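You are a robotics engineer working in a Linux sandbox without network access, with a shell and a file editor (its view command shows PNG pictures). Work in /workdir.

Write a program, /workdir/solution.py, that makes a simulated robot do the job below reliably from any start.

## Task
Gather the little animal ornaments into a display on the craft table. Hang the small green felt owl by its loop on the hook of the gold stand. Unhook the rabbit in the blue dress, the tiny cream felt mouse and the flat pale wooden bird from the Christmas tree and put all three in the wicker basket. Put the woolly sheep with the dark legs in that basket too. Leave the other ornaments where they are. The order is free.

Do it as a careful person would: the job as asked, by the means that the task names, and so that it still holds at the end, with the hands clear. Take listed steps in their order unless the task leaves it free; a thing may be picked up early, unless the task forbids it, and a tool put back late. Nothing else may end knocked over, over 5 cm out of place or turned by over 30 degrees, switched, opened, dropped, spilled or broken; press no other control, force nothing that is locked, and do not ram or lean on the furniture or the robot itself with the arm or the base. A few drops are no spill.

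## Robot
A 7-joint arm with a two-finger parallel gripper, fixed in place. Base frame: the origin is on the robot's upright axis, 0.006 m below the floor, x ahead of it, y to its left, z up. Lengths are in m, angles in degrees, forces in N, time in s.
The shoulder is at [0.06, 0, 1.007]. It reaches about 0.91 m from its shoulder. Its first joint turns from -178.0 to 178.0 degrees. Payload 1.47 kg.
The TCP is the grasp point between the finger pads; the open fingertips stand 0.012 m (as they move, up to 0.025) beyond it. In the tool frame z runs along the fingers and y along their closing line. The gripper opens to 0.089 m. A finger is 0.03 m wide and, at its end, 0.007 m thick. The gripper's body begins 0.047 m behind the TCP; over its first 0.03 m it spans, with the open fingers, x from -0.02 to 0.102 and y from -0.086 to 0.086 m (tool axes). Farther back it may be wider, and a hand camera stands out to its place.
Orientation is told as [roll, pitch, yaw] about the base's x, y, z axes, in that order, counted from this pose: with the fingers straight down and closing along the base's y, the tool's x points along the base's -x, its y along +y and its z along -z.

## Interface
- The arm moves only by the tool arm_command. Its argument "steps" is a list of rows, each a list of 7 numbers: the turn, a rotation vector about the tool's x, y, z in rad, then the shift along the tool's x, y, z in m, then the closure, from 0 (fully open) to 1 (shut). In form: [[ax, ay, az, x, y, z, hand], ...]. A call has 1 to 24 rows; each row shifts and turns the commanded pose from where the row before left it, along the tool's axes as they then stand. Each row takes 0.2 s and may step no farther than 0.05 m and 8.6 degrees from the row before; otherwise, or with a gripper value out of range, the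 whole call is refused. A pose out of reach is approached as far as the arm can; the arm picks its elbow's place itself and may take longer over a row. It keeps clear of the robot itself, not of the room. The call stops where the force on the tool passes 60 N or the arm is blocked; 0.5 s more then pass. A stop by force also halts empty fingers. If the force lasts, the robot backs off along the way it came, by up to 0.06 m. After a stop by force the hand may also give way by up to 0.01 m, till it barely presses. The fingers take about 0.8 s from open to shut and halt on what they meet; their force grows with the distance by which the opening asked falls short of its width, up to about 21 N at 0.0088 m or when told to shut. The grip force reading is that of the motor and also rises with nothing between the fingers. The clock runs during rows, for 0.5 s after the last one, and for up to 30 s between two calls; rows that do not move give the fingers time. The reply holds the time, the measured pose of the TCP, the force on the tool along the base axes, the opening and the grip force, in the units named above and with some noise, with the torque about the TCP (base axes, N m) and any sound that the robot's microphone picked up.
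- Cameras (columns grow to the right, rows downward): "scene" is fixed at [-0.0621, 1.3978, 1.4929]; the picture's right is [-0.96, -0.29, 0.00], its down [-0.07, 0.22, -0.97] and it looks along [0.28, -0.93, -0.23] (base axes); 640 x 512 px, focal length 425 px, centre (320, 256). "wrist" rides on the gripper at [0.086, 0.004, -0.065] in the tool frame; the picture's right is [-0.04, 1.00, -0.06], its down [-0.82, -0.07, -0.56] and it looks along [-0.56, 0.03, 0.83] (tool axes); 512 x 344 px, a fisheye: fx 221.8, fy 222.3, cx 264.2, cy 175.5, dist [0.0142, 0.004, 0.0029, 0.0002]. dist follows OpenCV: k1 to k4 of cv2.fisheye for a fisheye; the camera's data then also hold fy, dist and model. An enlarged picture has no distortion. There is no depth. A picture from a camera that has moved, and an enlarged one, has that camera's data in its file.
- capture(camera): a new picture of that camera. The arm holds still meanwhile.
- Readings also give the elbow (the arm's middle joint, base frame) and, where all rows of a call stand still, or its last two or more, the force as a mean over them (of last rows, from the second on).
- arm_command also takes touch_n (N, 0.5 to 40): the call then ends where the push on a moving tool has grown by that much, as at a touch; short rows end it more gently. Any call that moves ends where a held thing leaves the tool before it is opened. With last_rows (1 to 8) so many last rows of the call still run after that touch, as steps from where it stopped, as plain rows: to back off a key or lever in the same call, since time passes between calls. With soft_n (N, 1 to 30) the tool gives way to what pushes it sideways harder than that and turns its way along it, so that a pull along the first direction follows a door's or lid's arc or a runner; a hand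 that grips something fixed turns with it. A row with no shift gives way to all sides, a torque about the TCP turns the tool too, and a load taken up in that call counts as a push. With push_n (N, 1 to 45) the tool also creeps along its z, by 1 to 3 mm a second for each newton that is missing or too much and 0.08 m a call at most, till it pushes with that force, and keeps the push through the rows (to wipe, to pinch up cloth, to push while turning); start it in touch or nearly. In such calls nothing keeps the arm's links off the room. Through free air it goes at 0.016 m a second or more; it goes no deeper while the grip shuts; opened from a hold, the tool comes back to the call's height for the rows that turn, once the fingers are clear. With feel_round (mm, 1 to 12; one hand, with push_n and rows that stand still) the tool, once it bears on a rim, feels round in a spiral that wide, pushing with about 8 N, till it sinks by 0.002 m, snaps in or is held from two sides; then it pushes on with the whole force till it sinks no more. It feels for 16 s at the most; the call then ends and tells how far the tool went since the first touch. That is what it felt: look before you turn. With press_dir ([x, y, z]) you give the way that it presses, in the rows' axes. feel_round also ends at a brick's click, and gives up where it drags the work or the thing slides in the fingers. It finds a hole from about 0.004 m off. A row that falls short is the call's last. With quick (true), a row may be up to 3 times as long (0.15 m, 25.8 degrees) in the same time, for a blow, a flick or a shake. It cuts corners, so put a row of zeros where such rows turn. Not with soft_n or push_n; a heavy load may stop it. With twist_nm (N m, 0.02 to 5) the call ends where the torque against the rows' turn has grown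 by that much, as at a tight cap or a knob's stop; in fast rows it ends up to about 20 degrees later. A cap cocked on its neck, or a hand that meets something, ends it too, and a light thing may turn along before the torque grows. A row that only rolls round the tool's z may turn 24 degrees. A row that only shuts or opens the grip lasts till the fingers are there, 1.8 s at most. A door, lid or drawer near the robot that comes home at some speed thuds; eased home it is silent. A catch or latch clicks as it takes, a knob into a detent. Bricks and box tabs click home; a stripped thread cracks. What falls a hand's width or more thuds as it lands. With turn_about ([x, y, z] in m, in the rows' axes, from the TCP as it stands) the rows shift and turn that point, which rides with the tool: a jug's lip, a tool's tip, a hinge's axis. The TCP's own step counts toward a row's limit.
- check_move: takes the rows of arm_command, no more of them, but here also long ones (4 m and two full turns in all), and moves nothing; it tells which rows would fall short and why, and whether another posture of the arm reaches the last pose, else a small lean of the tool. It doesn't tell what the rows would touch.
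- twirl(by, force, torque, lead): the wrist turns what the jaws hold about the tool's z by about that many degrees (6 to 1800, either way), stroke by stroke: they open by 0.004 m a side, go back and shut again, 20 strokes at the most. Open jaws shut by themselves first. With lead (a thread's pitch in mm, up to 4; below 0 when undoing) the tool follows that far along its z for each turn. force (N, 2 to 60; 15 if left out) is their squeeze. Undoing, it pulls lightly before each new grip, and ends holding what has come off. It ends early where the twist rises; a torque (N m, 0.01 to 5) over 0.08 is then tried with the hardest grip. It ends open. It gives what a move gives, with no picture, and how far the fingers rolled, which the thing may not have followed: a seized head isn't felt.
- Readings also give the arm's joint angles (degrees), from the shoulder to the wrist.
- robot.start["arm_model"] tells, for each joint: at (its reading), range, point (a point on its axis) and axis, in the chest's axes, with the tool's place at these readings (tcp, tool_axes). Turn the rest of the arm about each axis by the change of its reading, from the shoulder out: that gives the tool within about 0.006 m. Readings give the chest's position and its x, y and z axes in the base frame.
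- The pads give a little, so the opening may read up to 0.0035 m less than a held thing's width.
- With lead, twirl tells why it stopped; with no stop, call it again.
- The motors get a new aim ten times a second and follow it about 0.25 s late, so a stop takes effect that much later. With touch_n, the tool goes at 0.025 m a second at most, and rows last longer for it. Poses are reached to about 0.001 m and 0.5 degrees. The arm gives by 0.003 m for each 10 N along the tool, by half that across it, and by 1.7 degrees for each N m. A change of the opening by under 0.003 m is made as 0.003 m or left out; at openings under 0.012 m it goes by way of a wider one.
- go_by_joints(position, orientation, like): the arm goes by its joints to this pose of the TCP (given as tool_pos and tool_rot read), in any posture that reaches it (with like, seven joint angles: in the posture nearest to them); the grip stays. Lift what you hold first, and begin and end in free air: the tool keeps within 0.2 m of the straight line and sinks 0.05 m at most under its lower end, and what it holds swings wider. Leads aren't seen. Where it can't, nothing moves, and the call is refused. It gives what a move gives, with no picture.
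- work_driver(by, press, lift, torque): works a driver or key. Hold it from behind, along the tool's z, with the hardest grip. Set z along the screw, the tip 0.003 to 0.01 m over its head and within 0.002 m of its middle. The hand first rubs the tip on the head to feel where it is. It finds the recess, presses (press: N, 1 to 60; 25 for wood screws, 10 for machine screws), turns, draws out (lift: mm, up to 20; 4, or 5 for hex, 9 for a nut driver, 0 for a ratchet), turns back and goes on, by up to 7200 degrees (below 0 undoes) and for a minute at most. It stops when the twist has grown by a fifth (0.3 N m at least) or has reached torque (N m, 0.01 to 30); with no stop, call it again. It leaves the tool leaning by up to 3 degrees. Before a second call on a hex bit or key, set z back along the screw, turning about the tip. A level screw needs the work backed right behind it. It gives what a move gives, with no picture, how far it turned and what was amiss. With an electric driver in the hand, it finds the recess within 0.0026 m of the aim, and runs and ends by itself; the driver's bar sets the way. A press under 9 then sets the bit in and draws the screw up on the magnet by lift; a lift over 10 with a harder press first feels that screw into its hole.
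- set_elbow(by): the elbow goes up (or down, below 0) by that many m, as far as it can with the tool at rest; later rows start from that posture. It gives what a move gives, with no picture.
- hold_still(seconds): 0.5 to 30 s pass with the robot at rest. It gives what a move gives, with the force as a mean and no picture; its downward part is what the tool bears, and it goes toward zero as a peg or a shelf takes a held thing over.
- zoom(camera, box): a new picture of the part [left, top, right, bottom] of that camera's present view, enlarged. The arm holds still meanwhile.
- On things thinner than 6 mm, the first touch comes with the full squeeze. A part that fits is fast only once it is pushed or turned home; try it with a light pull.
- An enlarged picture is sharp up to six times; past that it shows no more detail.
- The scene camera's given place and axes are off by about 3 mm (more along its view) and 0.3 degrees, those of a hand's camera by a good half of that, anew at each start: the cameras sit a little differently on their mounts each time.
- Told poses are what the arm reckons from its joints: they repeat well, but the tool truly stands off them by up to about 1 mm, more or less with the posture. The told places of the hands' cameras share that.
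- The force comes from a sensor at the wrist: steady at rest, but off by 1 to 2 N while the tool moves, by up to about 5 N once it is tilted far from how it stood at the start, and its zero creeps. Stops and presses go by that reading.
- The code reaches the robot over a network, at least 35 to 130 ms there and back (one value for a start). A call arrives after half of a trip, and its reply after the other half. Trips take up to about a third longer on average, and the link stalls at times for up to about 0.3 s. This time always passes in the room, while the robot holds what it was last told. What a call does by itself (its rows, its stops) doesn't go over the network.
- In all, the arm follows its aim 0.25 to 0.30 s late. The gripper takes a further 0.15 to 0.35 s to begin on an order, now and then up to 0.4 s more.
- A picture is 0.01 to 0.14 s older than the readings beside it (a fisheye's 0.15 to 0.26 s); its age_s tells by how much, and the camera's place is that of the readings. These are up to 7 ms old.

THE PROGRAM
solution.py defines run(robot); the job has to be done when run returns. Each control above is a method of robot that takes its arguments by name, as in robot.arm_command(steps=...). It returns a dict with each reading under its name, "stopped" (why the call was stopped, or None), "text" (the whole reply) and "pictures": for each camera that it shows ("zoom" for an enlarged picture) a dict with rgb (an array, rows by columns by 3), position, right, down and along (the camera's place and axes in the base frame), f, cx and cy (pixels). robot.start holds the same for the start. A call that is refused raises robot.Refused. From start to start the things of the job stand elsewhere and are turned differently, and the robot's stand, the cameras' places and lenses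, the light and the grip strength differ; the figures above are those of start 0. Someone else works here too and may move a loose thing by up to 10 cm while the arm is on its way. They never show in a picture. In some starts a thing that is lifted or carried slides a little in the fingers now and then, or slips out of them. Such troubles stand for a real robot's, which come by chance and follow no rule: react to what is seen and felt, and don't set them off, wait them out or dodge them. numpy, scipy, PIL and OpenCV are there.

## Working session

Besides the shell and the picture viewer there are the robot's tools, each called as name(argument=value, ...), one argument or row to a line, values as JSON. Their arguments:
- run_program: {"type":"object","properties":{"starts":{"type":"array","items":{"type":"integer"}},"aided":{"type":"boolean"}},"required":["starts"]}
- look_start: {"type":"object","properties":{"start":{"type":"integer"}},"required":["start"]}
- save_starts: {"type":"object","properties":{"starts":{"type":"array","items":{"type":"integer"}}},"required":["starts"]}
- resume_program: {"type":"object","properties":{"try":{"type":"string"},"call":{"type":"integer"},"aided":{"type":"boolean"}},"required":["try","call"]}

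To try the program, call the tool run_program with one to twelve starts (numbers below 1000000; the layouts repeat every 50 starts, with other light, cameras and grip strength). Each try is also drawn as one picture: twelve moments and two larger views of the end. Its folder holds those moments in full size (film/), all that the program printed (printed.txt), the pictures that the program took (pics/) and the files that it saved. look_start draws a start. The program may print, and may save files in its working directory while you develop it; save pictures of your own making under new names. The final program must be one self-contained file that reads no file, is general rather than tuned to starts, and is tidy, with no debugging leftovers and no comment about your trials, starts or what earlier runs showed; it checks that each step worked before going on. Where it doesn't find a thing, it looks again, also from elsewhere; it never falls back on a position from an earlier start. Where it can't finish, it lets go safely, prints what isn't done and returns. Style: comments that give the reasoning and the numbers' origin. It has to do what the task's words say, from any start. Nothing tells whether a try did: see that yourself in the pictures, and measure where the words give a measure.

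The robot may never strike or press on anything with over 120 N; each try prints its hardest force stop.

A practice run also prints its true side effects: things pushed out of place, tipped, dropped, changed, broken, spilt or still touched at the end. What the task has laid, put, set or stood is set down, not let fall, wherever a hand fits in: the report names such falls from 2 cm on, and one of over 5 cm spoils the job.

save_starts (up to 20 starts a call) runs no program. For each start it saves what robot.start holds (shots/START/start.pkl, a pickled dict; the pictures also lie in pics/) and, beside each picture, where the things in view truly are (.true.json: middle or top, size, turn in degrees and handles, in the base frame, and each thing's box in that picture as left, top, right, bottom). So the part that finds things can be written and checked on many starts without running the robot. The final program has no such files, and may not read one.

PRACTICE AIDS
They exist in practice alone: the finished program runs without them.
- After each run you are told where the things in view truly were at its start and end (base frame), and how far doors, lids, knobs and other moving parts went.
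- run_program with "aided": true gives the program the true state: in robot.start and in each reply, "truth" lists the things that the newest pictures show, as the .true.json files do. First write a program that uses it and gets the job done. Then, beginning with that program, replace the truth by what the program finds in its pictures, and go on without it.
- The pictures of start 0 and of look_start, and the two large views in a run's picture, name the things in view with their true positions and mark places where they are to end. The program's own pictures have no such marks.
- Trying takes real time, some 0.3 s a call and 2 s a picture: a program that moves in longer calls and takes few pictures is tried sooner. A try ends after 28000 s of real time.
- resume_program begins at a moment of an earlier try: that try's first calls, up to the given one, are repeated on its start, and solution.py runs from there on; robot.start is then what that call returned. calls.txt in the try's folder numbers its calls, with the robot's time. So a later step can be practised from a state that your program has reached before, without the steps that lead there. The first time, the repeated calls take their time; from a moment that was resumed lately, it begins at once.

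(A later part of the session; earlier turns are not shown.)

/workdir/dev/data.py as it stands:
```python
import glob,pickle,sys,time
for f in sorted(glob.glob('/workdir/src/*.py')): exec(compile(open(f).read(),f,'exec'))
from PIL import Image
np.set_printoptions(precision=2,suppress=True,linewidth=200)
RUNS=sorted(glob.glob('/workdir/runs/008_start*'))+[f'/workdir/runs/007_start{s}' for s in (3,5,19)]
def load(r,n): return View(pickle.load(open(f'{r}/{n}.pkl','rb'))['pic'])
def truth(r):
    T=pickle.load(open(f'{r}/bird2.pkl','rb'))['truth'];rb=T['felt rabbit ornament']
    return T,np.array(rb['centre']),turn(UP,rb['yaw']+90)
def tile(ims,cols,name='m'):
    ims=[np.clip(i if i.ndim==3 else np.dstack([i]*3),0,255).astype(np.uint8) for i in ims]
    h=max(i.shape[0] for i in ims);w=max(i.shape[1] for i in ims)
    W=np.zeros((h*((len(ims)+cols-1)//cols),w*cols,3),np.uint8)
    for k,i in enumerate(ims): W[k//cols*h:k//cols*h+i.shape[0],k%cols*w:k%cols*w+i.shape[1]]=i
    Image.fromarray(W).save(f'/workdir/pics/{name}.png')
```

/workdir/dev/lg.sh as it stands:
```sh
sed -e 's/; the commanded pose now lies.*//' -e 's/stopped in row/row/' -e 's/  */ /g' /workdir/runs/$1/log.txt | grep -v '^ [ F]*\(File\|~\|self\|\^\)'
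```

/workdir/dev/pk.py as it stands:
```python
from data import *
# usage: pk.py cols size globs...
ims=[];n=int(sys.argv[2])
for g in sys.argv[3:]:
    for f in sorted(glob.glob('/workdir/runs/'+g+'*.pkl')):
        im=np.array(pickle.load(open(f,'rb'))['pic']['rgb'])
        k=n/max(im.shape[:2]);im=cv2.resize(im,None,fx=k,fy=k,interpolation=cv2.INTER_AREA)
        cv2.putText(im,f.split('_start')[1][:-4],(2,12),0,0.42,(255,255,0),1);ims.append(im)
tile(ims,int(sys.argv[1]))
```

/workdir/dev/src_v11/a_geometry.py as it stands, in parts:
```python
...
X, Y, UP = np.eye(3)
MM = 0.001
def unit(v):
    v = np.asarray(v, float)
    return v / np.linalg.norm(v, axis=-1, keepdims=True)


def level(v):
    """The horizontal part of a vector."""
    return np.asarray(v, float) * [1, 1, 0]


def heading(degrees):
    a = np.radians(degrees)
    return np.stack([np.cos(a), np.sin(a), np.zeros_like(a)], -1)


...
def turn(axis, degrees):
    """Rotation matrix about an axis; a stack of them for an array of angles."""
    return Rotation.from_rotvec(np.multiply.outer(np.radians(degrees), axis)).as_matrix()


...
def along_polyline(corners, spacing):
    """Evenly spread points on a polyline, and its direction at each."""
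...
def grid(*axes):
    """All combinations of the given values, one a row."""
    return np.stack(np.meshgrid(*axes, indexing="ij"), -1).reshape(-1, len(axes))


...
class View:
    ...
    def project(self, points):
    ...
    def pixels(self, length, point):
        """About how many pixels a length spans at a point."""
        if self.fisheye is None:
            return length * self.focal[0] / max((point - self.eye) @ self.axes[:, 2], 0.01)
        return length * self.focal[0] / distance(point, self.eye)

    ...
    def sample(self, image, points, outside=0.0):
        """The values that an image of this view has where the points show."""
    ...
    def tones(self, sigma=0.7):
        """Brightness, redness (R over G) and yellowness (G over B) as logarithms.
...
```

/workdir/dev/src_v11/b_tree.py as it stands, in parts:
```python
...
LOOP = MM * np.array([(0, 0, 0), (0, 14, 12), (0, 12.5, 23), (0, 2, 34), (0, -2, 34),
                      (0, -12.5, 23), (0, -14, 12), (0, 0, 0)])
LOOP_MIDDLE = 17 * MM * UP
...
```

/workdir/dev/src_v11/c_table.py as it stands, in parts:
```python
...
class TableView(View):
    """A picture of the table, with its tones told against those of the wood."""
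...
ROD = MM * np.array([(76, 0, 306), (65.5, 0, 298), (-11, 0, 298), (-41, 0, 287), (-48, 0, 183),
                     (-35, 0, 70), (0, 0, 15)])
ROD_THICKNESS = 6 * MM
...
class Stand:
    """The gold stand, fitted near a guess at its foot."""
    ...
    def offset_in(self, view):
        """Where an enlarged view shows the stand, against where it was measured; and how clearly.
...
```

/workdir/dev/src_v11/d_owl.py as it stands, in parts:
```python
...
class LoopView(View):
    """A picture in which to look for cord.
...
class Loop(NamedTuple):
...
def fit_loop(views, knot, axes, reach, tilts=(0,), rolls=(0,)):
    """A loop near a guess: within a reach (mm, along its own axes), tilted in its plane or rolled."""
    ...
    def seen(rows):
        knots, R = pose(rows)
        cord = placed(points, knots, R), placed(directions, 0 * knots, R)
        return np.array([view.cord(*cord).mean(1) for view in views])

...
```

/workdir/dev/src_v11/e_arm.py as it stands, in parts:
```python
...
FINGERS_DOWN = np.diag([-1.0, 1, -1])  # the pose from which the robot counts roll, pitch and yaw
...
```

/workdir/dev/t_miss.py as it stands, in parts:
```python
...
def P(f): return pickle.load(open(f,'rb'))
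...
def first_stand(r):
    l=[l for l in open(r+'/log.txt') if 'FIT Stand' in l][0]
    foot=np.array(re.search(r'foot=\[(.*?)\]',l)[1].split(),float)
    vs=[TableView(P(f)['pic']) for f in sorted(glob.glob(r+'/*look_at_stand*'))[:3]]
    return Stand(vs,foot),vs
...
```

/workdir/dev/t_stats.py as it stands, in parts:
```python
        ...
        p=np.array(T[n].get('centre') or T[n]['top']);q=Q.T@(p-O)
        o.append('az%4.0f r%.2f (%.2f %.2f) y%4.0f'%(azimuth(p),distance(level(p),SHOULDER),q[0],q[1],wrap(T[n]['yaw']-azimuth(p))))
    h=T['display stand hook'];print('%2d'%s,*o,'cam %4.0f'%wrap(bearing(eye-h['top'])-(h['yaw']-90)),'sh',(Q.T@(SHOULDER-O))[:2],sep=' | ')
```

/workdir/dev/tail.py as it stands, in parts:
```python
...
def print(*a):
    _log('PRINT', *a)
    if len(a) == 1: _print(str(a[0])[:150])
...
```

```bash
cd /workdir/dev; sh lg.sh 096_start509 | awk '/approach/{p=1} p' | grep -v 'FIT Lying\|survey' | head -75 | cut -c1-190
```

```text
104 approach:1061 t172 [0.394 0.425 0.91 ] [ 53 16 -1 106 0 58 52] [ 0. -0.3 -0.4] 0.0144 28.2
105 approach:1061 t174 [0.387 0.397 0.919] [ 47 5 3 122 -1 43 0] [-0.1 0. -0.4] 0.0144 27.9
106 raise_elbow:823 t174 [0.387 0.397 0.919] [ 47 5 3 122 -1 43 0] [-0.3 -0.1 -0.3] 0.0144 27.2 out of reach, approached as far as the arm can: row 1
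107 approach:1064 t177 [0.417 0.433 1.029] [ 58 13 -8 147 -1 -62 2] [-2.2 1.6 -0.1] 0.0144 28.1
108 approach:1066 t178 [0.432 0.519 1.037] [ 71 24 -4 125 35 -55 -16] [-1.8 1.7 -0.5] 0.0144 28.2
109 approach:1068 t182 [0.492 0.567 1.028] [ 68 35 -6 108 32 -48 -16] [-1.9 1.4 -0.6] 0.0144 27.3
 FIT Loop measured knot=[0.503 0.577 1.061] seen=[0.44 0.835]
112 thread:1078 t184 [0.497 0.568 1.01 ] [ 68 38 -6 106 36 -49 -17] [-1.7 1.5 -0.6] 0.0144 28.2
113 thread:1078 t185 [0.507 0.554 1.011] [ 66 37 -6 108 32 -49 -14] [-2. 1.7 -0.5] 0.0144 27.9
114 thread:1078 t186 [0.515 0.543 1.004] [ 66 37 -8 110 29 -50 -11] [-1.9 1.6 -0.4] 0.0144 27.8
115 thread:1078 t188 [0.524 0.533 1.003] [ 64 37 -8 111 27 -50 -10] [-1.9 1.5 -1. ] 0.0144 27.6
 FIT Loop measured knot=[0.535 0.541 1.035] seen=[0.494 0.866]
119 thread:1084 t189 [0.514 0.544 1.003] [ 66 38 -8 110 29 -50 -11] [-1.7 1.5 -3.7] 0.0144 28.0
120 thread:1084 t191 [0.507 0.553 1.01 ] [ 67 37 -8 108 32 -49 -13] [-1.8 1.9 -0.6] 0.0144 27.9
121 thread:1084 t192 [0.497 0.568 1.01 ] [ 70 38 -8 106 35 -48 -16] [-1.6 1.6 -0.9] 0.0144 27.8
122 thread:1084 t194 [0.493 0.567 1.03 ] [ 69 35 -8 108 33 -47 -16] [-1.9 1.5 -0.6] 0.0144 27.8
 FIT Loop measured knot=[0.503 0.578 1.064] seen=[0.635 0.866]
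125 thread:1078 t196 [0.492 0.561 1.015] [ 66 35 -6 111 26 -49 -11] [-1.6 2.3 -0.7] 0.0144 27.2
126 thread:1078 t197 [0.502 0.548 1.014] [ 64 35 -6 113 23 -51 -9] [-1.3 2.5 -0.7] 0.0144 28.2
127 thread:1078 t198 [0.509 0.536 1.01 ] [ 62 34 -6 114 21 -51 -7] [-1.7 1.8 -0.4] 0.0144 28.4
128 thread:1078 t200 [0.517 0.526 1.008] [ 60 34 -6 116 18 -51 -6] [-1.5 2.7 -0.9] 0.0144 28.1
 FIT Loop measured knot=[0.527 0.535 1.04 ] seen=[0.478 0.801]
PRINT The owl: the hook is no longer where it was seen.
132 to_table:1222 t201 [0.509 0.536 1.009] [ 62 34 -6 114 21 -52 -8] [-1.8 1.9 -0.3] 0.0144 27.9
133 to_table:1222 t202 [0.502 0.548 1.015] [ 64 35 -6 112 24 -50 -10] [-1.9 1.6 -0.3] 0.0144 27.8
134 to_table:1222 t203 [0.492 0.562 1.016] [ 65 35 -6 111 26 -49 -11] [-1.8 1.7 -0.4] 0.0144 28.1
135 to_table:1222 t204 [0.492 0.568 1.03 ] [ 68 34 -7 108 32 -47 -16] [-1.8 1.7 -0.1] 0.0144 28.6
136 to_table:1222 t206 [0.433 0.518 1.037] [ 71 24 -5 125 35 -55 -16] [-1.7 1.8 -0.3] 0.0144 28.2
137 to_table:1222 t208 [0.417 0.433 1.028] [ 56 13 -7 147 -2 -62 2] [-1.8 2.1 -0.4] 0.0144 27.9
138 to_table:1222 t211 [0.395 0.408 0.967] [ 40 -2 11 127 -1 34 1] [-1.1 -0.5 0.6] 0.0141 26.9 stops so far: 1 row 10: the arm was blocked (hand on something outside); the commanded pose is 
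PRINT On the way back: row 10: the arm was blocked (hand on something outside); the commanded pose is now the measured one.
139 to_table:1229 t213 [0.263 0.368 1.218] [ 43 -4 17 79 1 105 -1] [-0.1 0.3 -0.3] 0.0141 27.9 stops so far: 1
140 untwist:834 t214 [0.262 0.368 1.22 ] [ 59 -4 2 78 0 105 0] [-0.1 -0.3 -0.1] 0.0141 27.7 stops so far: 1
141 set_down:1484 t216 [0.262 0.368 1.22 ] [ 58 -30 2 115 2 65 -1] [-0.8 0.6 -0.3] 0.0141 27.7 stops so far: 1
143 set_down:1487 t219 [0.37 0.381 0.929] [ 66 6 -16 116 2 58 -91] [-0.3 -0.3 -0.1] 0.0036 25.2 stops so far: 1
144 set_down:1489 t224 [0.371 0.381 0.812] [ 66 18 -16 123 7 40 -95] [-0.2 -0.1 0. ] 0.0036 25.1 stops so far: 1
145 set_down:1489 t226 [0.371 0.381 0.787] [ 65 21 -15 123 8 36 -96] [-0.2 -0.1 0.3] 0.0036 24.4 stops so far: 1 row 7: TOUCH
146 set_down:1490 t228 [0.371 0.381 0.787] [ 65 21 -15 123 8 36 -96] [ 0. -0.1 -0.1] 0.022 0.0 stops so far: 1
147 set_down:1490 t229 [0.371 0.381 0.787] [ 65 21 -15 123 8 36 -96] [ 0. -0.1 -0.1] 0.0412 0.0 stops so far: 1
148 set_down:1490 t231 [0.371 0.381 0.787] [ 65 21 -15 123 8 36 -96] [ 0. -0.1 0. ] 0.06 0.2 stops so far: 1
149 to_table:1222 t234 [0.37 0.381 0.929] [ 65 6 -15 116 2 58 -91] [ 0. -0.3 -0.1] 0.06 0.0 stops so far: 1
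150 to_table:1229 t237 [0.262 0.368 1.22 ] [ 66 -4 -4 79 0 105 0] [ 0. -0.4 0.2] 0.06 0.1 stops so far: 1
151 untwist:834 t238 [0.263 0.368 1.219] [ 66 -4 -4 78 0 105 0] [ 0. -0.2 -0.1] 0.06 0.1 stops so far: 1
152 to_table:1229 t238 [0.261 0.369 1.221] [ 66 -4 -4 78 0 105 1] [-0.1 -0.2 -0.2] 0.06 0.1 stops so far: 1
153 untwist:834 t239 [0.263 0.368 1.219] [ 66 -4 -4 79 0 105 0] [-0.1 -0.1 -0.1] 0.06 0.1 stops so far: 1
162 look_at_stand:1338 t253 [0.362 0.299 1.115] [ 56 -44 -13 152 0 22 -12] [-1.1 1.3 -0.2] 0.06 0.0 stops so far: 1
164 look_at_stand:1338 t254 [0.292 0.356 1.166] [ 46 -44 12 144 -3 30 15] [-1.2 0.9 -1. ] 0.06 0.2 stops so far: 1
166 look_at_stand:1338 t256 [0.222 0.413 1.116] [ 35 -43 36 143 -6 31 40] [-1. 1.1 -0.6] 0.06 0.0 stops so far: 1
 FIT Stand score=0.72 foot=[0.462 0.489 0.76 ] yaw=231.41 out=[-0.624 -0.782 0. ] tip=[0.414 0.429 1.066] bend=[0.421 0.437 1.058]
169 look_at_animal:1288 t261 [0.263 0.369 0.907] [ 46 -16 17 150 3 28 8] [-0.2 0.3 -0.3] 0.0887 0.1 stops so far: 1
171 look_at_animal:1288 t263 [0.348 0.301 0.906] [ 42 -16 4 150 6 28 -11] [-0.3 0.6 -0.3] 0.0887 0.1 stops so far: 1
 FIT Loop lying_loop knot=[0.351 0.414 0.774] seen=[0.304 0.479]
 FIT Loop lying_loop knot=[0.395 0.39 0.777] seen=[0.104 0.109]
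173 pick_up:1413 t266 [0.363 0.35 0.907] [ 51 -7 -2 142 4 27 -67] [-0.1 0.5 -0.2] 0.058 0.0 stops so far: 1
174 pick_up:1413 t268 [0.374 0.401 0.907] [ 55 7 6 124 -41 48 -80] [-0.5 0.2 -0.5] 0.058 0.0 stops so far: 1
176 pick_up:1419 t272 [0.374 0.401 0.838] [ 55 14 5 126 -50 40 -70] [-0.3 0.3 -0.6] 0.058 0.1 stops so far: 1
177 pick_up:1421 t275 [0.374 0.401 0.784] [ 59 22 0 125 -55 35 -63] [-0.8 0.2 0.4] 0.058 0.0 stops so far: 1 row 13: TOUCH
178 pick_up:1427 t276 [0.374 0.401 0.789] [ 59 21 0 126 -55 35 -64] [-0.4 0.1 -0.6] 0.058 0.0 stops so far: 1
179 take:808 t278 [0.374 0.401 0.789] [ 59 21 0 126 -55 35 -64] [-0.5 0.4 1.1] 0.0152 27.9 stops so far: 1
180 take:809 t279 [0.374 0.401 0.789] [ 59 21 0 126 -55 35 -64] [-0.2 0.4 1. ] 0.0152 27.9 stops so far: 1
181 pick_up:1430 t280 [0.374 0.401 0.838] [ 58 14 3 126 -49 40 -71] [-0.3 0.2 -0.7] 0.0188 13.6 stops so far: 1
182 pick_up:1430 t283 [0.375 0.401 0.907] [ 57 7 5 123 -41 48 -80] [-0.4 0.2 -0.7] 0.0148 28.0 stops so far: 1
183 approach:1061 t285 [0.322 0.324 0.912] [ 56 -10 7 142 -40 47 -18] [-0.1 0.3 -0.6] 0.0148 27.7 stops so far: 1
184 approach:1061 t287 [0.265 0.25 0.918] [ 55 -34 -5 159 -4 45 3] [-0.2 0. -0.4] 0.0148 27.5 stops so far: 1
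185 raise_elbow:823 t288 [0.265 0.25 0.918] [ 55 -34 -5 159 -4 45 3] [-0.2 0.1 -0.3] 0.0148 27.5 out of reach, approached as far as the arm can: row 1 stops so far: 1
186 approach:1064 t291 [0.299 0.288 1.023] [ 86 -72 -57 174 -155 30 105] [-1.9 2.2 -0.2] 0.0148 28.1 stops so far: 1
187 approach:1066 t293 [0.318 0.388 1.056] [122 -29 -39 143 -93 72 114] [-0.9 1.7 -0.7] 0.0148 28.0 stops so far: 1
188 approach:1068 t297 [0.389 0.407 1.024] [ 121 -17 -53 138 -100 56 119] [-1.4 1.4 -0.6] 0.0148 28.1 stops so far: 1
 FIT Loop measured knot=[0.401 0.411 1.06 ] seen=[0.69 0.925]
191 thread:1078 t299 [0.398 0.417 1.004] [ 122 -10 -56 136 -100 50 122] [-1.1 1.6 -0.8] 0.0148 28.0 stops so far: 1
192 thread:1078 t300 [0.409 0.43 1.003] [122 -4 -58 132 -99 46 123] [-1.2 1.5 -0.7] 0.0148 27.9 stops so far: 1
193 thread:1078 t302 [0.417 0.441 0.998] [121 2 -59 129 -97 41 124] [-0.7 0.8 -0.5] 0.0148 27.6 stops so far: 1
194 thread:1078 t303 [0.425 0.45 0.998] [119 6 -60 127 -96 37 125] [-1.1 0.6 1.9] 0.0144 27.9 stops so far: 1
 FIT Loop measured knot=[0.437 0.455 1.034] seen=[0.622 0.837]
198 caught:1106 t304 [0.425 0.45 0.997] [119 6 -60 127 -96 37 124] [-0.8 1. 0.2] 0.0148 27.8 stops so far: 1 row 1: TOUCH
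```

```bash
cd /workdir/dev; sh lg.sh 096_start470 | awk '/approach/{p=1} p' | grep -v 'FIT Lying\|survey' | head -24 | cut -c1-190; ls ../runs/096_start509/*pkl | sed 's/.*\///' | head -50 | tr '\n' ' '
```

```text
40 approach:1061 t64 [0.371 0.384 0.911] [ 32 2 20 128 -1 40 1] [-0.3 -0.4 -0.4] 0.0165 21.1
41 raise_elbow:823 t65 [0.371 0.384 0.911] [ 32 2 20 128 -1 40 1] [-0.5 -0.5 -0.2] 0.0165 20.7 out of reach, approached as far as the arm can: row 1
42 approach:1064 t68 [0.403 0.421 1.016] [ 80 15 -31 151 -3 -66 9] [-1.1 -1.6 0.4] 0.0165 21.2
43 approach:1066 t69 [0.431 0.49 1.027] [ 77 22 -28 136 -4 -58 12] [-0.5 -0.7 -0.5] 0.0165 20.7
44 approach:1068 t73 [0.479 0.553 1.015] [ 72 34 -25 118 -5 -52 16] [-0.8 -1.2 -0.1] 0.0165 20.8
 FIT Loop measured knot=[0.492 0.568 1.024] seen=[0.471 0.919]
47 thread:1078 t75 [0.472 0.544 1.04 ] [ 81 30 -30 121 6 -48 11] [-0.3 -0.6 -0.3] 0.0165 20.0
48 thread:1078 t77 [0.485 0.534 1.04 ] [ 78 30 -30 121 3 -49 13] [-0.8 -1.1 -0.1] 0.0165 20.9
49 thread:1078 t78 [0.497 0.527 1.034] [ 75 30 -29 121 -1 -49 15] [-0.9 -0.7 -0.1] 0.0165 21.0
50 thread:1078 t79 [0.507 0.518 1.032] [ 74 30 -29 120 -2 -50 16] [-0.4 -0.7 -0.2] 0.0165 20.8
 FIT Loop measured knot=[0.517 0.536 1.048] seen=[0.355 0.885]
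54 caught:1106 t81 [0.509 0.516 1.026] [ 73 31 -29 120 -3 -51 16] [-0.7 -0.6 0.1] 0.0165 21.0
55 caught:1109 t84 [0.509 0.516 1.02 ] [ 72 32 -29 120 -3 -52 16] [-0.5 -1.2 0. ] 0.0165 20.8 row 9: TOUCH
56 release:1158 t85 [0.509 0.516 1.022] [ 73 32 -29 120 -3 -51 16] [-0.6 -0.9 -0.2] 0.0165 20.6
57 release:1159 t86 [0.509 0.516 1.022] [ 73 32 -29 120 -3 -51 16] [-0.7 -1. -0.3] 0.0293 0.0 heard: thud
58 release:1159 t88 [0.509 0.516 1.022] [ 73 32 -29 120 -3 -51 16] [-0.8 -1.1 -0.2] 0.042 0.1
59 release:1159 t90 [0.509 0.516 1.022] [ 73 32 -29 120 -3 -51 16] [-0.6 -1.2 0. ] 0.0552 0.1
60 release:1161 t92 [0.442 0.442 1.036] [ 78 16 -30 142 0 -58 8] [-0.6 -0.7 -0.1] 0.0552 0.1
61 sliding:1118 t93 [0.442 0.442 1.036] [ 78 16 -30 142 0 -58 8] [-0.7 -0.6 0. ] 0.0552 0.0
PRINT The owl: it was not seen on the hook after letting go.
63 to_table:1222 t95 [0.403 0.421 1.015] [ 78 15 -29 151 -2 -66 8] [-0.5 -0.6 -0.5] 0.0552 0.0
64 to_table:1222 t98 [0.371 0.384 0.911] [ 10 2 42 128 -4 40 3] [-0.7 -1.2 0. ] 0.0552 0.1
65 to_table:1229 t101 [0.262 0.369 1.22 ] [ 15 -5 43 78 4 106 -3] [-0.7 -0.7 -1. ] 0.0552 0.1
66 untwist:834 t102 [0.26 0.37 1.22] [ 59 -4 3 78 0 105 0] [-0.8 -0.6 -0.4] 0.0552 0.1
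001___init___w.pkl 002___init___s.pkl 008_get_bearings_w.pkl 012_survey_table_w.pkl 014_survey_table_w.pkl 016_survey_table_w.pkl 018_survey_table_w.pkl 020_look_at_stand_w.pkl 022_look_at_stand_w.pkl 024_look_at_stand_w.pkl 025_scene_picture_s.pkl 027_look_at_animal_w.pkl 029_look_at_animal_w.pkl 032_pick_up_w.pkl 044_set_down_w.pkl 057_survey_table_w.pkl 059_survey_table_w.pkl 061_survey_table_w.pkl 063_survey_table_w.pkl 065_look_at_stand_w.pkl 067_look_at_stand_w.pkl 069_look_at_stand_w.pkl 070_scene_picture_s.pkl 072_look_at_animal_w.pkl 074_look_at_animal_w.pkl 076_look_at_animal_w.pkl 078_look_at_animal_w.pkl 087_look_at_animal_w.pkl 089_look_at_animal_w.pkl 091_look_at_animal_w.pkl 093_look_at_animal_w.pkl 096_pick_up_w.pkl 110_views_w.pkl 111_scene_picture_s.pkl 116_views_w.pkl 117_scene_picture_s.pkl 118_caught_w.pkl 123_views_w.pkl 124_scene_picture_s.pkl 129_views_w.pkl 130_scene_picture_s.pkl 131_caught_w.pkl 142_set_down_w.pkl 155_survey_table_w.pkl 157_survey_table_w.pkl 159_survey_table_w.pkl 161_survey_table_w.pkl 163_look_at_stand_w.pkl 165_look_at_stand_w.pkl 167_look_at_stand_w.pkl 
```

```bash
cd /workdir/dev; python3 pk.py 5 380 '096_start509/11[0-8]*' '096_start509/12[3-9]*' '096_start509/13[01]*' '096_start470/04[56]*' '096_start470/05[1-3]*'
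```

```text
(no output)
```

View /workdir/pics/m.png

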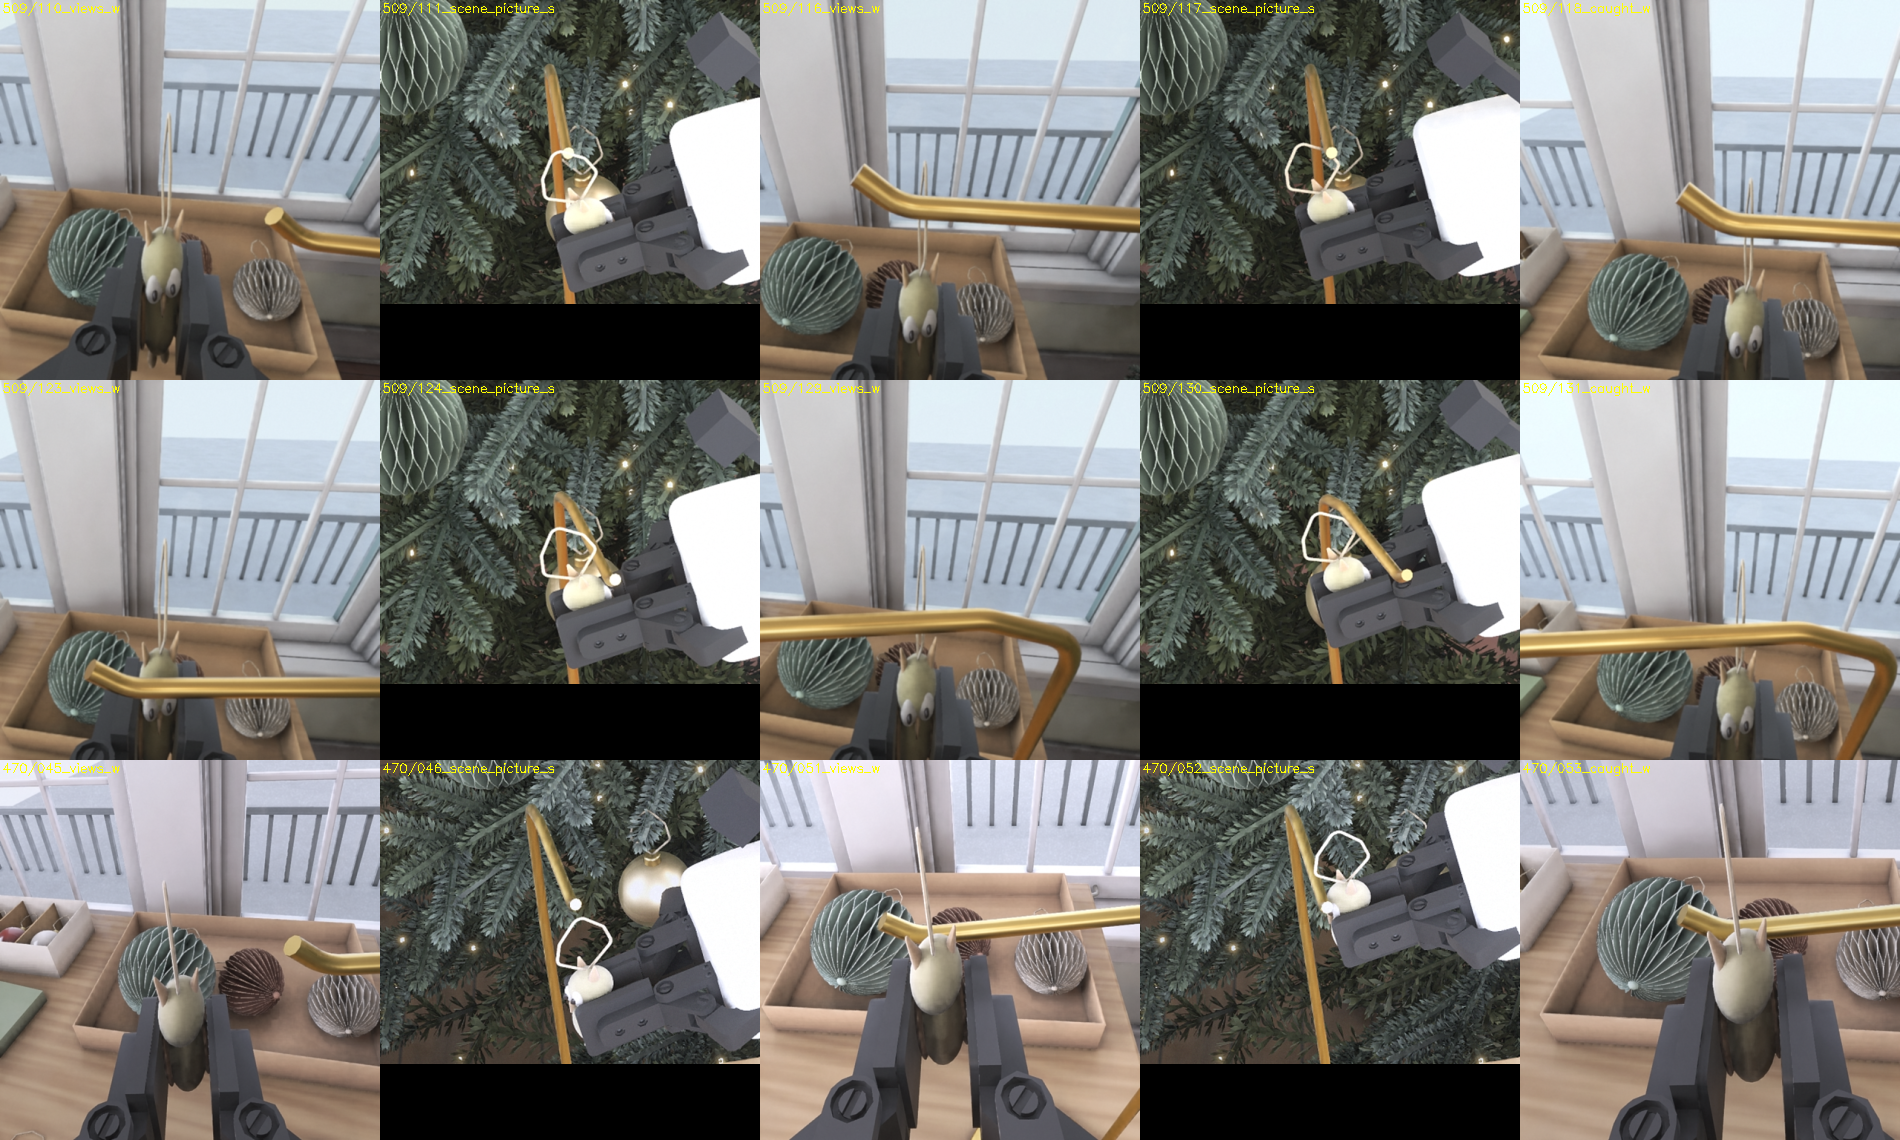

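```bash
cd /workdir/dev; cat > t_top0.py <<'E'
from t_miss import *
from multiprocessing import Pool
def one(r):
  try:
    st,vs=first_stand(r)
    log=open(r+'/log.txt').read()
    if log.split('Loop measured')[0].count('FIT Stand')!=1: return None
    sc=sorted(glob.glob(r+'/*scene_picture*'));b=TableView(P(sc[0])['pic']);off,cl=st.offset_in(b)
    l=[l for l in log.split('\n') if 'Loop measured' in l][0]
    knot=np.array(re.search(r'knot=\[(.*?)\]',l)[1].split(),float)
    fw=sorted(glob.glob(r+'/*views_w*'))[0]
    d=P(fw);A=Rotation.from_euler('xyz',d['rot'],degrees=True).as_matrix()@FINGERS_DOWN
    w=LoopView(d['pic']);c=LoopView(P(sc[1])['pic'],b);c.eye-=off
    f=fit_loop([w,c] if cl>.5 else [w],knot,np.column_stack([A[:,1],np.cross(A[:,0],A[:,1]),A[:,0]]),(3,12,9),tilts=np.arange(-36,37,12))
    return dict(r=r,fw=fw,sc=sc[:2],knot=f.knot,axes=f.axes,seen=f.seen,off=off,cl=cl,A=A,p=np.array(d['p']),truth=d['truth'],foot=st.foot,yaw=st.yaw,face=abs(unit(level(c.eye-knot))@st.out))
  except Exception as e: return None
if __name__=='__main__':
    rs=sorted({f.rsplit('/',1)[0] for f in glob.glob('/workdir/runs/*/*views_w.pkl')})
    print(len(rs))
    R=[x for x in Pool(8).map(one,rs) if x];pickle.dump(R,open('loops.pk','wb'));print(len(R),sum(bool(x['truth']) for x in R))
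    for x in R: print(x['r'][14:],((x['knot']+x['axes']@LOOP_MIDDLE-x['p'])@x['A']*1e3).round(0),x['seen'],round(x['face'],2),end=' | ')
E
nproc; time OMP_NUM_THREADS=1 python3 t_top0.py
```

```text
2
168
95 2
037_start253 [42.  3. 18.] [0.66 0.92] 0.74 | 037_start255 [42. -1. 12.] [0.65 0.94] 1.0 | 037_start257 [40.  1. 17.] [0.73 0.91] 0.99 | 037_start258 [49.  0.  7.] [0.67 0.95] 0.88 | 037_start260 [41.  0. 17.] [0.72 0.94] 0.88 | 037_start261 [45. -1. 14.] [0.59 0.52] 0.96 | 037_start262 [44.  1. 11.] [0.86 0.69] 0.92 | 037_start267 [42. -2. 14.] [0.64 0.96] 0.73 | 037_start268 [40. -1. 14.] [0.59 0.8 ] 0.92 | 037_start269 [39.  1. 11.] [0.49 0.94] 0.66 | 037_start273 [43. -1. 12.] [0.59 0.88] 0.8 | 037_start277 [45. -2. 12.] [0.74 0.88] 0.89 | 038_start269 [39. -3. 11.] [0.49 0.8 ] 0.64 | 038_start302 [46.  1. 13.] [0.73 0.94] 1.0 | 038_start303 [42. -0. 14.] [0.74 0.91] 0.79 | 038_start307 [50. -3. 11.] [0.5  0.94] 1.0 | 038_start308 [41. -2. 12.] [0.71 0.8 ] 0.8 | 038_start310 [48. -2. 14.] [0.67 0.88] 1.0 | 038_start312 [41. -1. 15.] [0.74 0.88] 1.0 | 038_start319 [43. -2. 13.] [0.4  0.85] 0.67 | 038_start324 [43. -2. 14.] [0.74 0.9 ] 0.99 | 038_start325 [45. -4. 15.] [0.45 0.84] 1.0 | 041_start352 [42. -3. 12.] [0.53 0.94] 0.82 | 041_start355 [44.  2. 12.] [0.5  0.87] 1.0 | 041_start357 [44.  0. 15.] [0.61 0.92] 0.65 | 041_start358 [41. -2. 12.] [0.7  0.94] 0.87 | 041_start360 [40. -4. 13.] [0.55 0.77] 0.98 | 041_start361 [45. -0. 13.] [0.74 0.89] 0.98 | 041_start366 [42. -0.  8.] [0.39 0.74] 0.7 | 041_start369 [44. -5. 15.] [0.73 0.86] 0.97 | 041_start371 [40. -1. 11.] [0.67 0.98] 0.93 | 041_start377 [39.  1. 14.] [0.7  0.89] 0.97 | 042_start372 [42. -2. 11.] [0.38 0.76] 0.87 | 043_start372 [44. -2. 13.] [0.59 0.71] 0.88 | 044_start153 [40.  2. 13.] [0.65 0.83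] 0.88 | 044_start160 [39. -2. 11.] [0.56 0.84] 0.96 | 044_start173 [42. -1. 15.] [0.53 0.93] 0.83 | 045_start152 [32. -2. 14.] [0.52 0.71] 0.99 | 045_start176 [43.  0.  7.] [0.64 0.62] 0.88 | 045_start360 [38. -5.  9.] [0.64 0.7 ] 0.98 | 045_start372 [43. -3. 14.] [0.4  0.77] 0.87 | 045_start373 [45. -1. 10.] [0.72 0.94] 0.81 | 045_start403 [39.  2. 15.] [0.73 0.72] 0.95 | 045_start409 [42. -3. 11.] [0.72 0.9 ] 1.0 | 045_start418 [43.  1. 17.] [0.55 0.96] 0.97 | 045_start420 [47. -3.  5.] [0.8  0.98] 0.93 | 045_start428 [50. -3. -1.] [0.71 0.92] 0.94 | 045_start429 [43. -1. 11.] [0.54 0.83] 0.88 | 046_start401 [38. -1. 17.] [0.64 0.91] 0.93 | 046_start405 [39. -0. 15.] [0.73 0.71] 0.72 | 046_start411 [47. -0. 12.] [0.56 0.91] 0.93 | 046_start416 [41. -3. 12.] [0.46 0.73] 0.73 | 054_start453 [47. -2. 14.] [0.58 0.88] 0.57 | 057_start453 [39. -3. 18.] [0.47 0.92] 0.56 | 082_start452 [36.  0. 14.] [0.5  0.86] 0.99 | 082_start453 [48. -2. 22.] [0.69 0.91] 0.57 | 082_start460 [42.  1. 11.] [0.45 0.77] 0.91 | 082_start462 [41.  3. 14.] [0.86 0.93] 1.0 | 082_start463 [43. -0. 13.] [0.67 0.91] 0.94 | 082_start464 [40. -2. 12.] [0.76 0.94] 0.97 | 082_start465 [36. -0. 15.] [0.66 0.88] 0.68 | 082_start466 [51.  0.  7.] [0.58 0.91] 0.99 | 082_start467 [50. -1.  9.] [0.53 0.82] 0.95 | 082_start468 [56.  2.  4.] [0.65 0.27] 1.0 | 082_start469 [39.  0. 10.] [0.55 0.92] 0.67 | 083_start460 [44. -1. 10.] [0.64 0.84] 0.93 | 083_start462 [40.  3. 11.] [0.88 0.89] 1.0 | 083_start468 [46.  1. 14.] [0.44 0.57] 1.0 | 086_start453 [43. -2. 16.] [0.61 0.93] 0.57 | 086_start454 [42. -2. 14.] [0.46 0.62] 0.79 | 086_start455 [42.  1. 10.] [0.65 0.68] 0.67 | 086_start460 [41. -1. 16.] [0.6 0.8] 0.92 | 086_start462 [45.  3. 12.] [0.86 0.9 ] 1.0 | 086_start470 [30.  3.  9.] [0.55 0.91] 0.99 | 086_start471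 [45.  0. 10.] [0.58 0.95] 0.95 | 086_start472 [51. -1. 14.] [0.56 0.94] 0.98 | 086_start473 [49. -1.  4.] [0.51 0.85] 0.99 | 086_start474 [44. -1. 15.] [0.61 0.91] 0.89 | 094_start470 [37. -6. 15.] [0.73 0.85] 0.99 | 094_start475 [46. -2.  5.] [0.57 0.76] 0.49 | 094_start476 [41.  0. 14.] [0.75 0.87] 0.96 | 094_start477 [47. -1. 10.] [0.69 0.94] 0.99 | 094_start478 [50. -1. -0.] [0.66 0.88] 0.93 | 094_start479 [41.  1. 12.] [0.69 0.86] 0.92 | 094_start500 [45. -4. 15.] [0.72 0.85] 0.91 | 094_start501 [47.  1. 11.] [0.78 0.77] 1.0 | 094_start502 [38.  1. 14.] [0.77 0.94] 0.97 | 094_start503 [41. -2. 14.] [0.66 0.89] 0.75 | 094_start504 [40.  0. 17.] [0.67 0.64] 0.96 | 096_start470 [29.  3. 16.] [0.44 0.94] 0.99 | 096_start475 [43. -2.  6.] [0.53 0.66] 0.47 | 096_start505 [44. -0. 27.] [0.64 0.81] 1.0 | 096_start506 [41.  1. 15.] [0.52 0.94] 0.77 | 096_start507 [45.  2.  9.] [0.62 0.9 ] 1.0 | 096_start508 [41.  1. 15.] [0.69 0.95] 0.82 | 
real	1m7.484s
user	1m54.663s
sys	0m16.654s
```

```bash
cd /workdir/dev; cat > t_top1.py <<'E'
from t_miss import *
R=pickle.load(open('loops.pk','rb'));ims=[]
def top_shift(w,knot,axes):
    points,dirs=along_polyline(LOOP,1.5*MM)
    rises=MM*np.arange(-12,12.1,1.)
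    cord=knot+points@axes.T;d=dirs@axes.T
    # upper half of the cord, and the same lines beyond the top
    up=points[:,2]>0.02
    beyond=knot+np.outer(MM*np.arange(37,47),axes[:,2])
    sh=rises[:,None,None]*axes[:,2]
    a=w.cord(cord[up]+sh,d[up]+0*sh).mean(1);b=w.cord(beyond+sh,axes[:,2]+0*(beyond+sh)).mean(1)
    s=a-b-5*abs(rises);return rises[s.argmax()],s.max(),(a-b)[12]
for x in R:
    w=LoopView(P(x['fw'])['pic']);k,A=x['knot'],x['axes']
    u,v=np.meshgrid(np.arange(-7,7,.25),np.arange(56,-6,-.2))
    pts=k+MM*(u[...,None]*A[:,0]+v[...,None]*A[:,2]);im=np.uint8(w.sample(w.rgb,pts)).copy()
    r,s,s0=top_shift(w,k,A)
    for z,c,a,b in((34.9,(255,0,0),0,12),(34.9+r/MM,(0,0,255),44,56)): y=int((56-z)*5);cv2.line(im,(a,y),(b,y),c,1)
    cv2.putText(im,x['r'][15:17]+'/'+x['r'][23:],(0,10),0,.4,(255,255,0),1);cv2.putText(im,'%.2f'%s,(0,305),0,.4,(255,255,0),1);ims.append(im)
tile(ims,32)
E
python3 t_top1.py
```

```text
(no output)
```

View /workdir/pics/m.png

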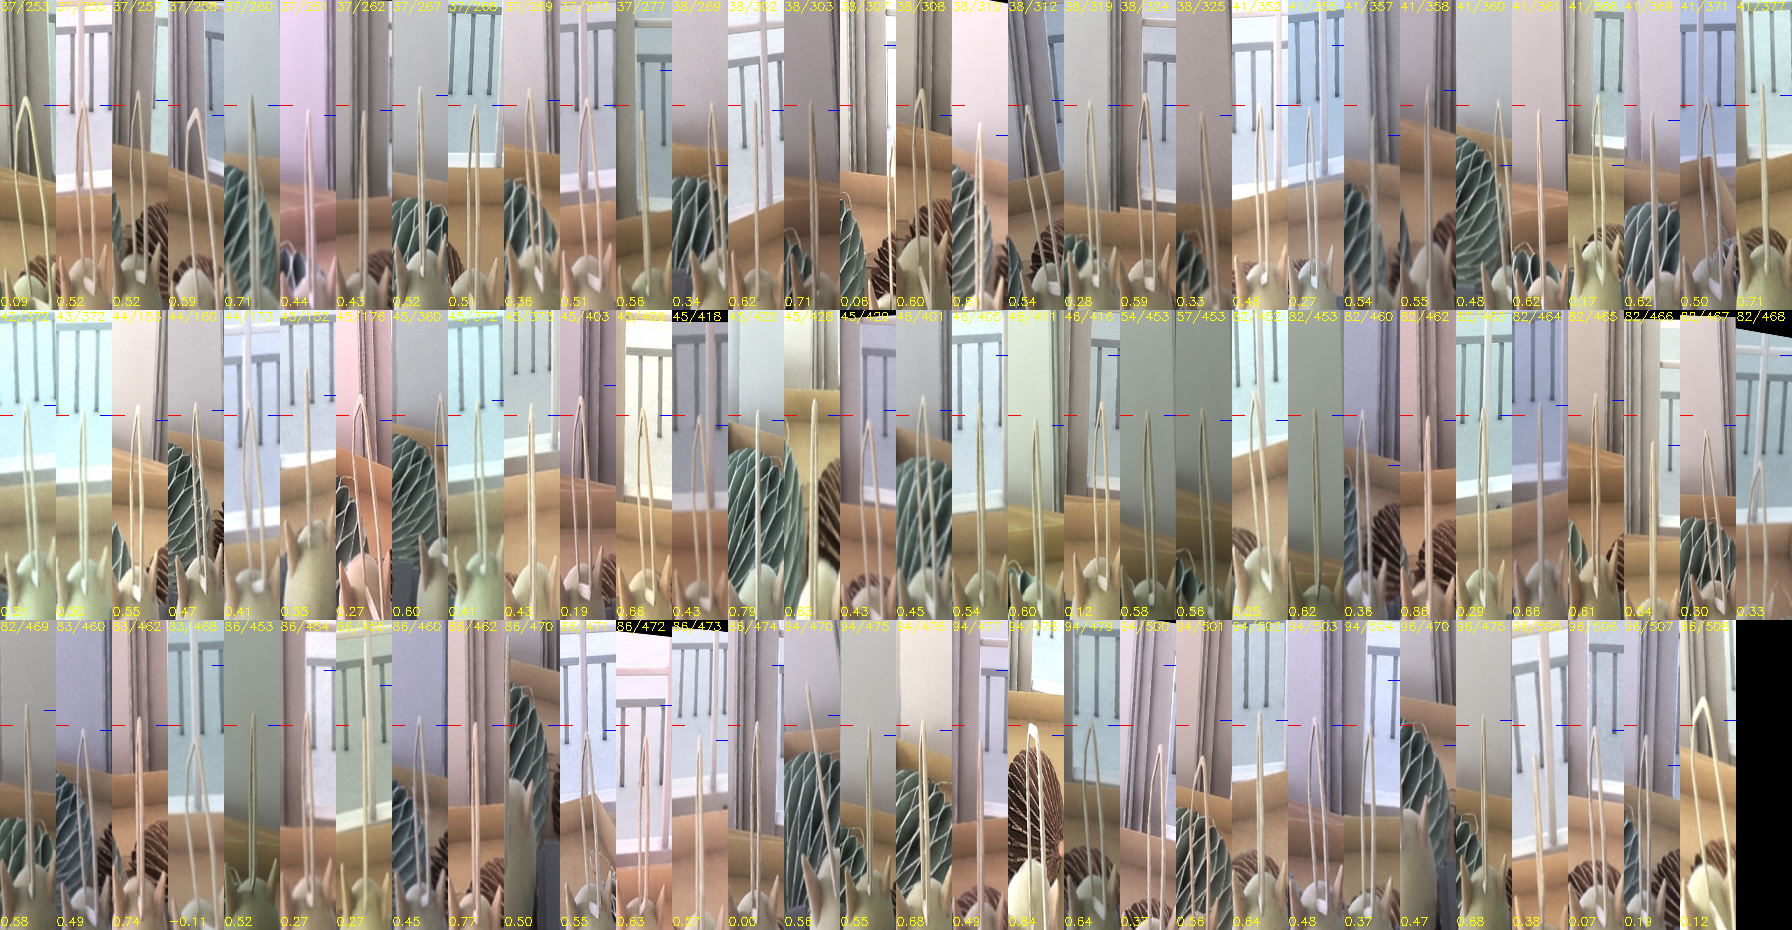

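```bash
cd /workdir/dev; cat > t_top2.py <<'E'
from t_miss import *
R=pickle.load(open('loops.pk','rb'));ims=[];seen=set()
def stand(x):
    st=Stand.__new__(Stand);st.foot,st.yaw=x['foot'],x['yaw'];st.out=heading(st.yaw);st.tip,st.bend=st.foot+ROD[:2]@turn(UP,st.yaw).T;return st
if __name__=='__main__':
  for x in sorted(R,key=lambda x:-x['face']):
    s=x['r'][23:]
    if s in seen or x['face']<.93: continue
    seen.add(s);st=stand(x);b=TableView(P(x['sc'][0])['pic']);e=b.eye.copy();b.eye=e-x['off']
    u,v=np.meshgrid(np.arange(-26,26,.5),np.arange(-70,20,.5));c=st.tip
    pts=c+MM*(u[...,None]*b.axes[:,0]+v[...,None]*b.axes[:,1]);im=np.uint8(b.sample(b.rgb,pts)).copy()
    k=b.pixels(.5*MM,c)
    for p in (b.project(st.foot+ROD[:4]@turn(UP,st.yaw).T)-b.project(c))/k+[52,140]: cv2.circle(im,tuple(np.int32(p)),1,(255,0,0),-1)
    cv2.putText(im,s,(0,10),0,.4,(255,255,0),1);ims.append(im)
  tile(ims,18)
E
python3 t_top2.py
```

```text
(no output)
```

View /workdir/pics/m.png

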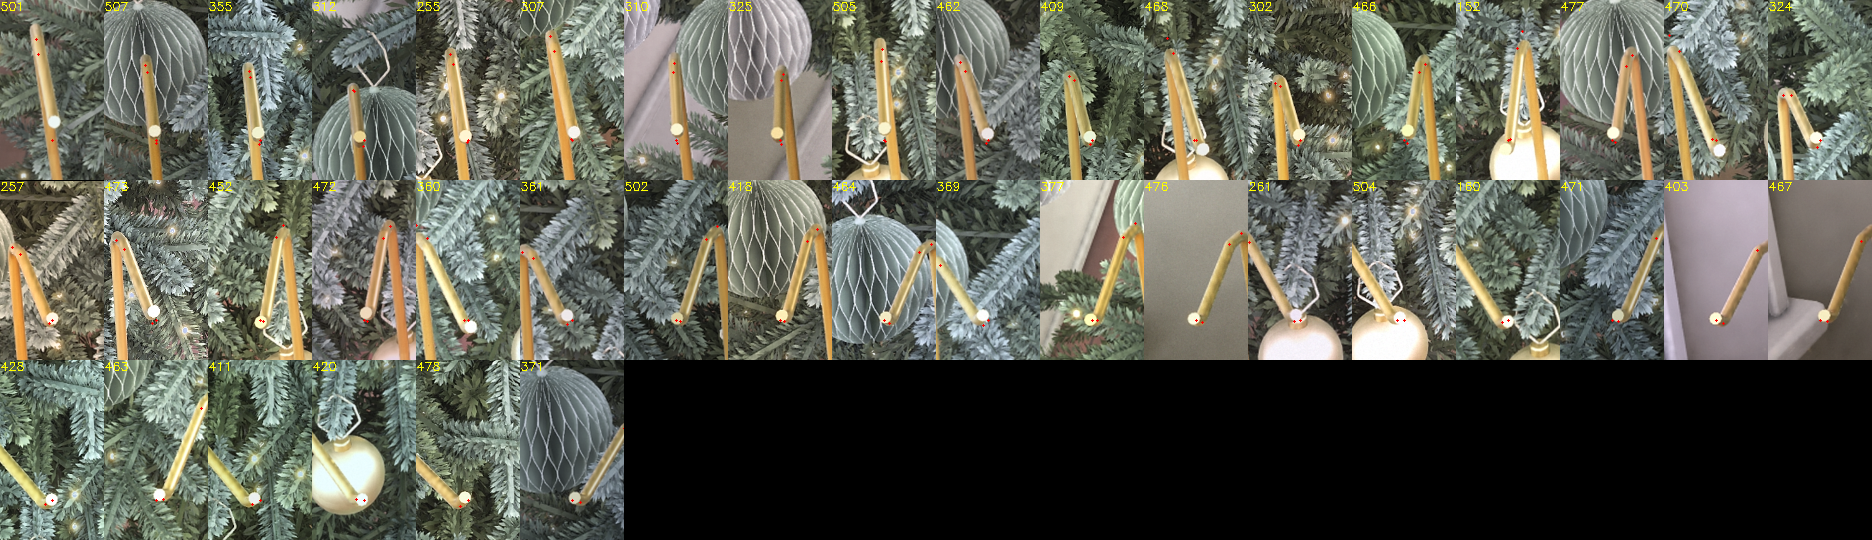

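```bash
cd /workdir/dev; cat > t_top3.py <<'E'
from t_top2 import *
def disc(self,view,rough):
    steps = MM * np.arange(-12, 12.1, 0.5)
    offsets = rough + grid(steps / 2, steps, [0]) @ view.axes.T
    ring = ROD_THICKNESS * heading(np.arange(0.0, 360, 20)) @ view.axes.T
    inside, outside = (view.sample(view.tones()[..., 0], self.tip + offsets[:, None] + k * ring) for k in (0.33, 0.7))
    contrast = np.percentile(inside.min(1)[:, None] - outside, 20, axis=1)
    k=contrast.argmax();far=np.linalg.norm(offsets-offsets[k],axis=1)>.003
    return offsets[k],contrast[k],contrast[far].max()
for x in sorted(R,key=lambda x:-x['face']):
    s=x['r'][23:]
    if s in seen: continue
    seen.add(s);st=stand(x);b=TableView(P(x['sc'][0])['pic']);o,con,sec=disc(st,b,x['off']);e=b.eye.copy();b.eye=e-x['off']
    u,v=np.meshgrid(np.arange(-18,18,1/3),np.arange(-22,18,1/3));c=st.tip
    pts=c+MM*(u[...,None]*b.axes[:,0]+v[...,None]*b.axes[:,1]);im=np.uint8(b.sample(b.rgb,pts)).copy()
    d=(o-x['off'])@b.axes[:,:2]*3e3
    cv2.circle(im,(54,66),1,(255,0,0),-1);cv2.circle(im,tuple(np.int32(d+[54,66])),2,(0,0,255),-1)
    cv2.putText(im,s+' %.2f %.2f'%(con,sec),(0,10),0,.38,(255,255,0),1);cv2.putText(im,'%.2f'%x['face'],(0,116),0,.38,(255,0,255),1);ims.append(im)
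tile(ims,17)
E
python3 t_top3.py
```

```text
(no output)
```

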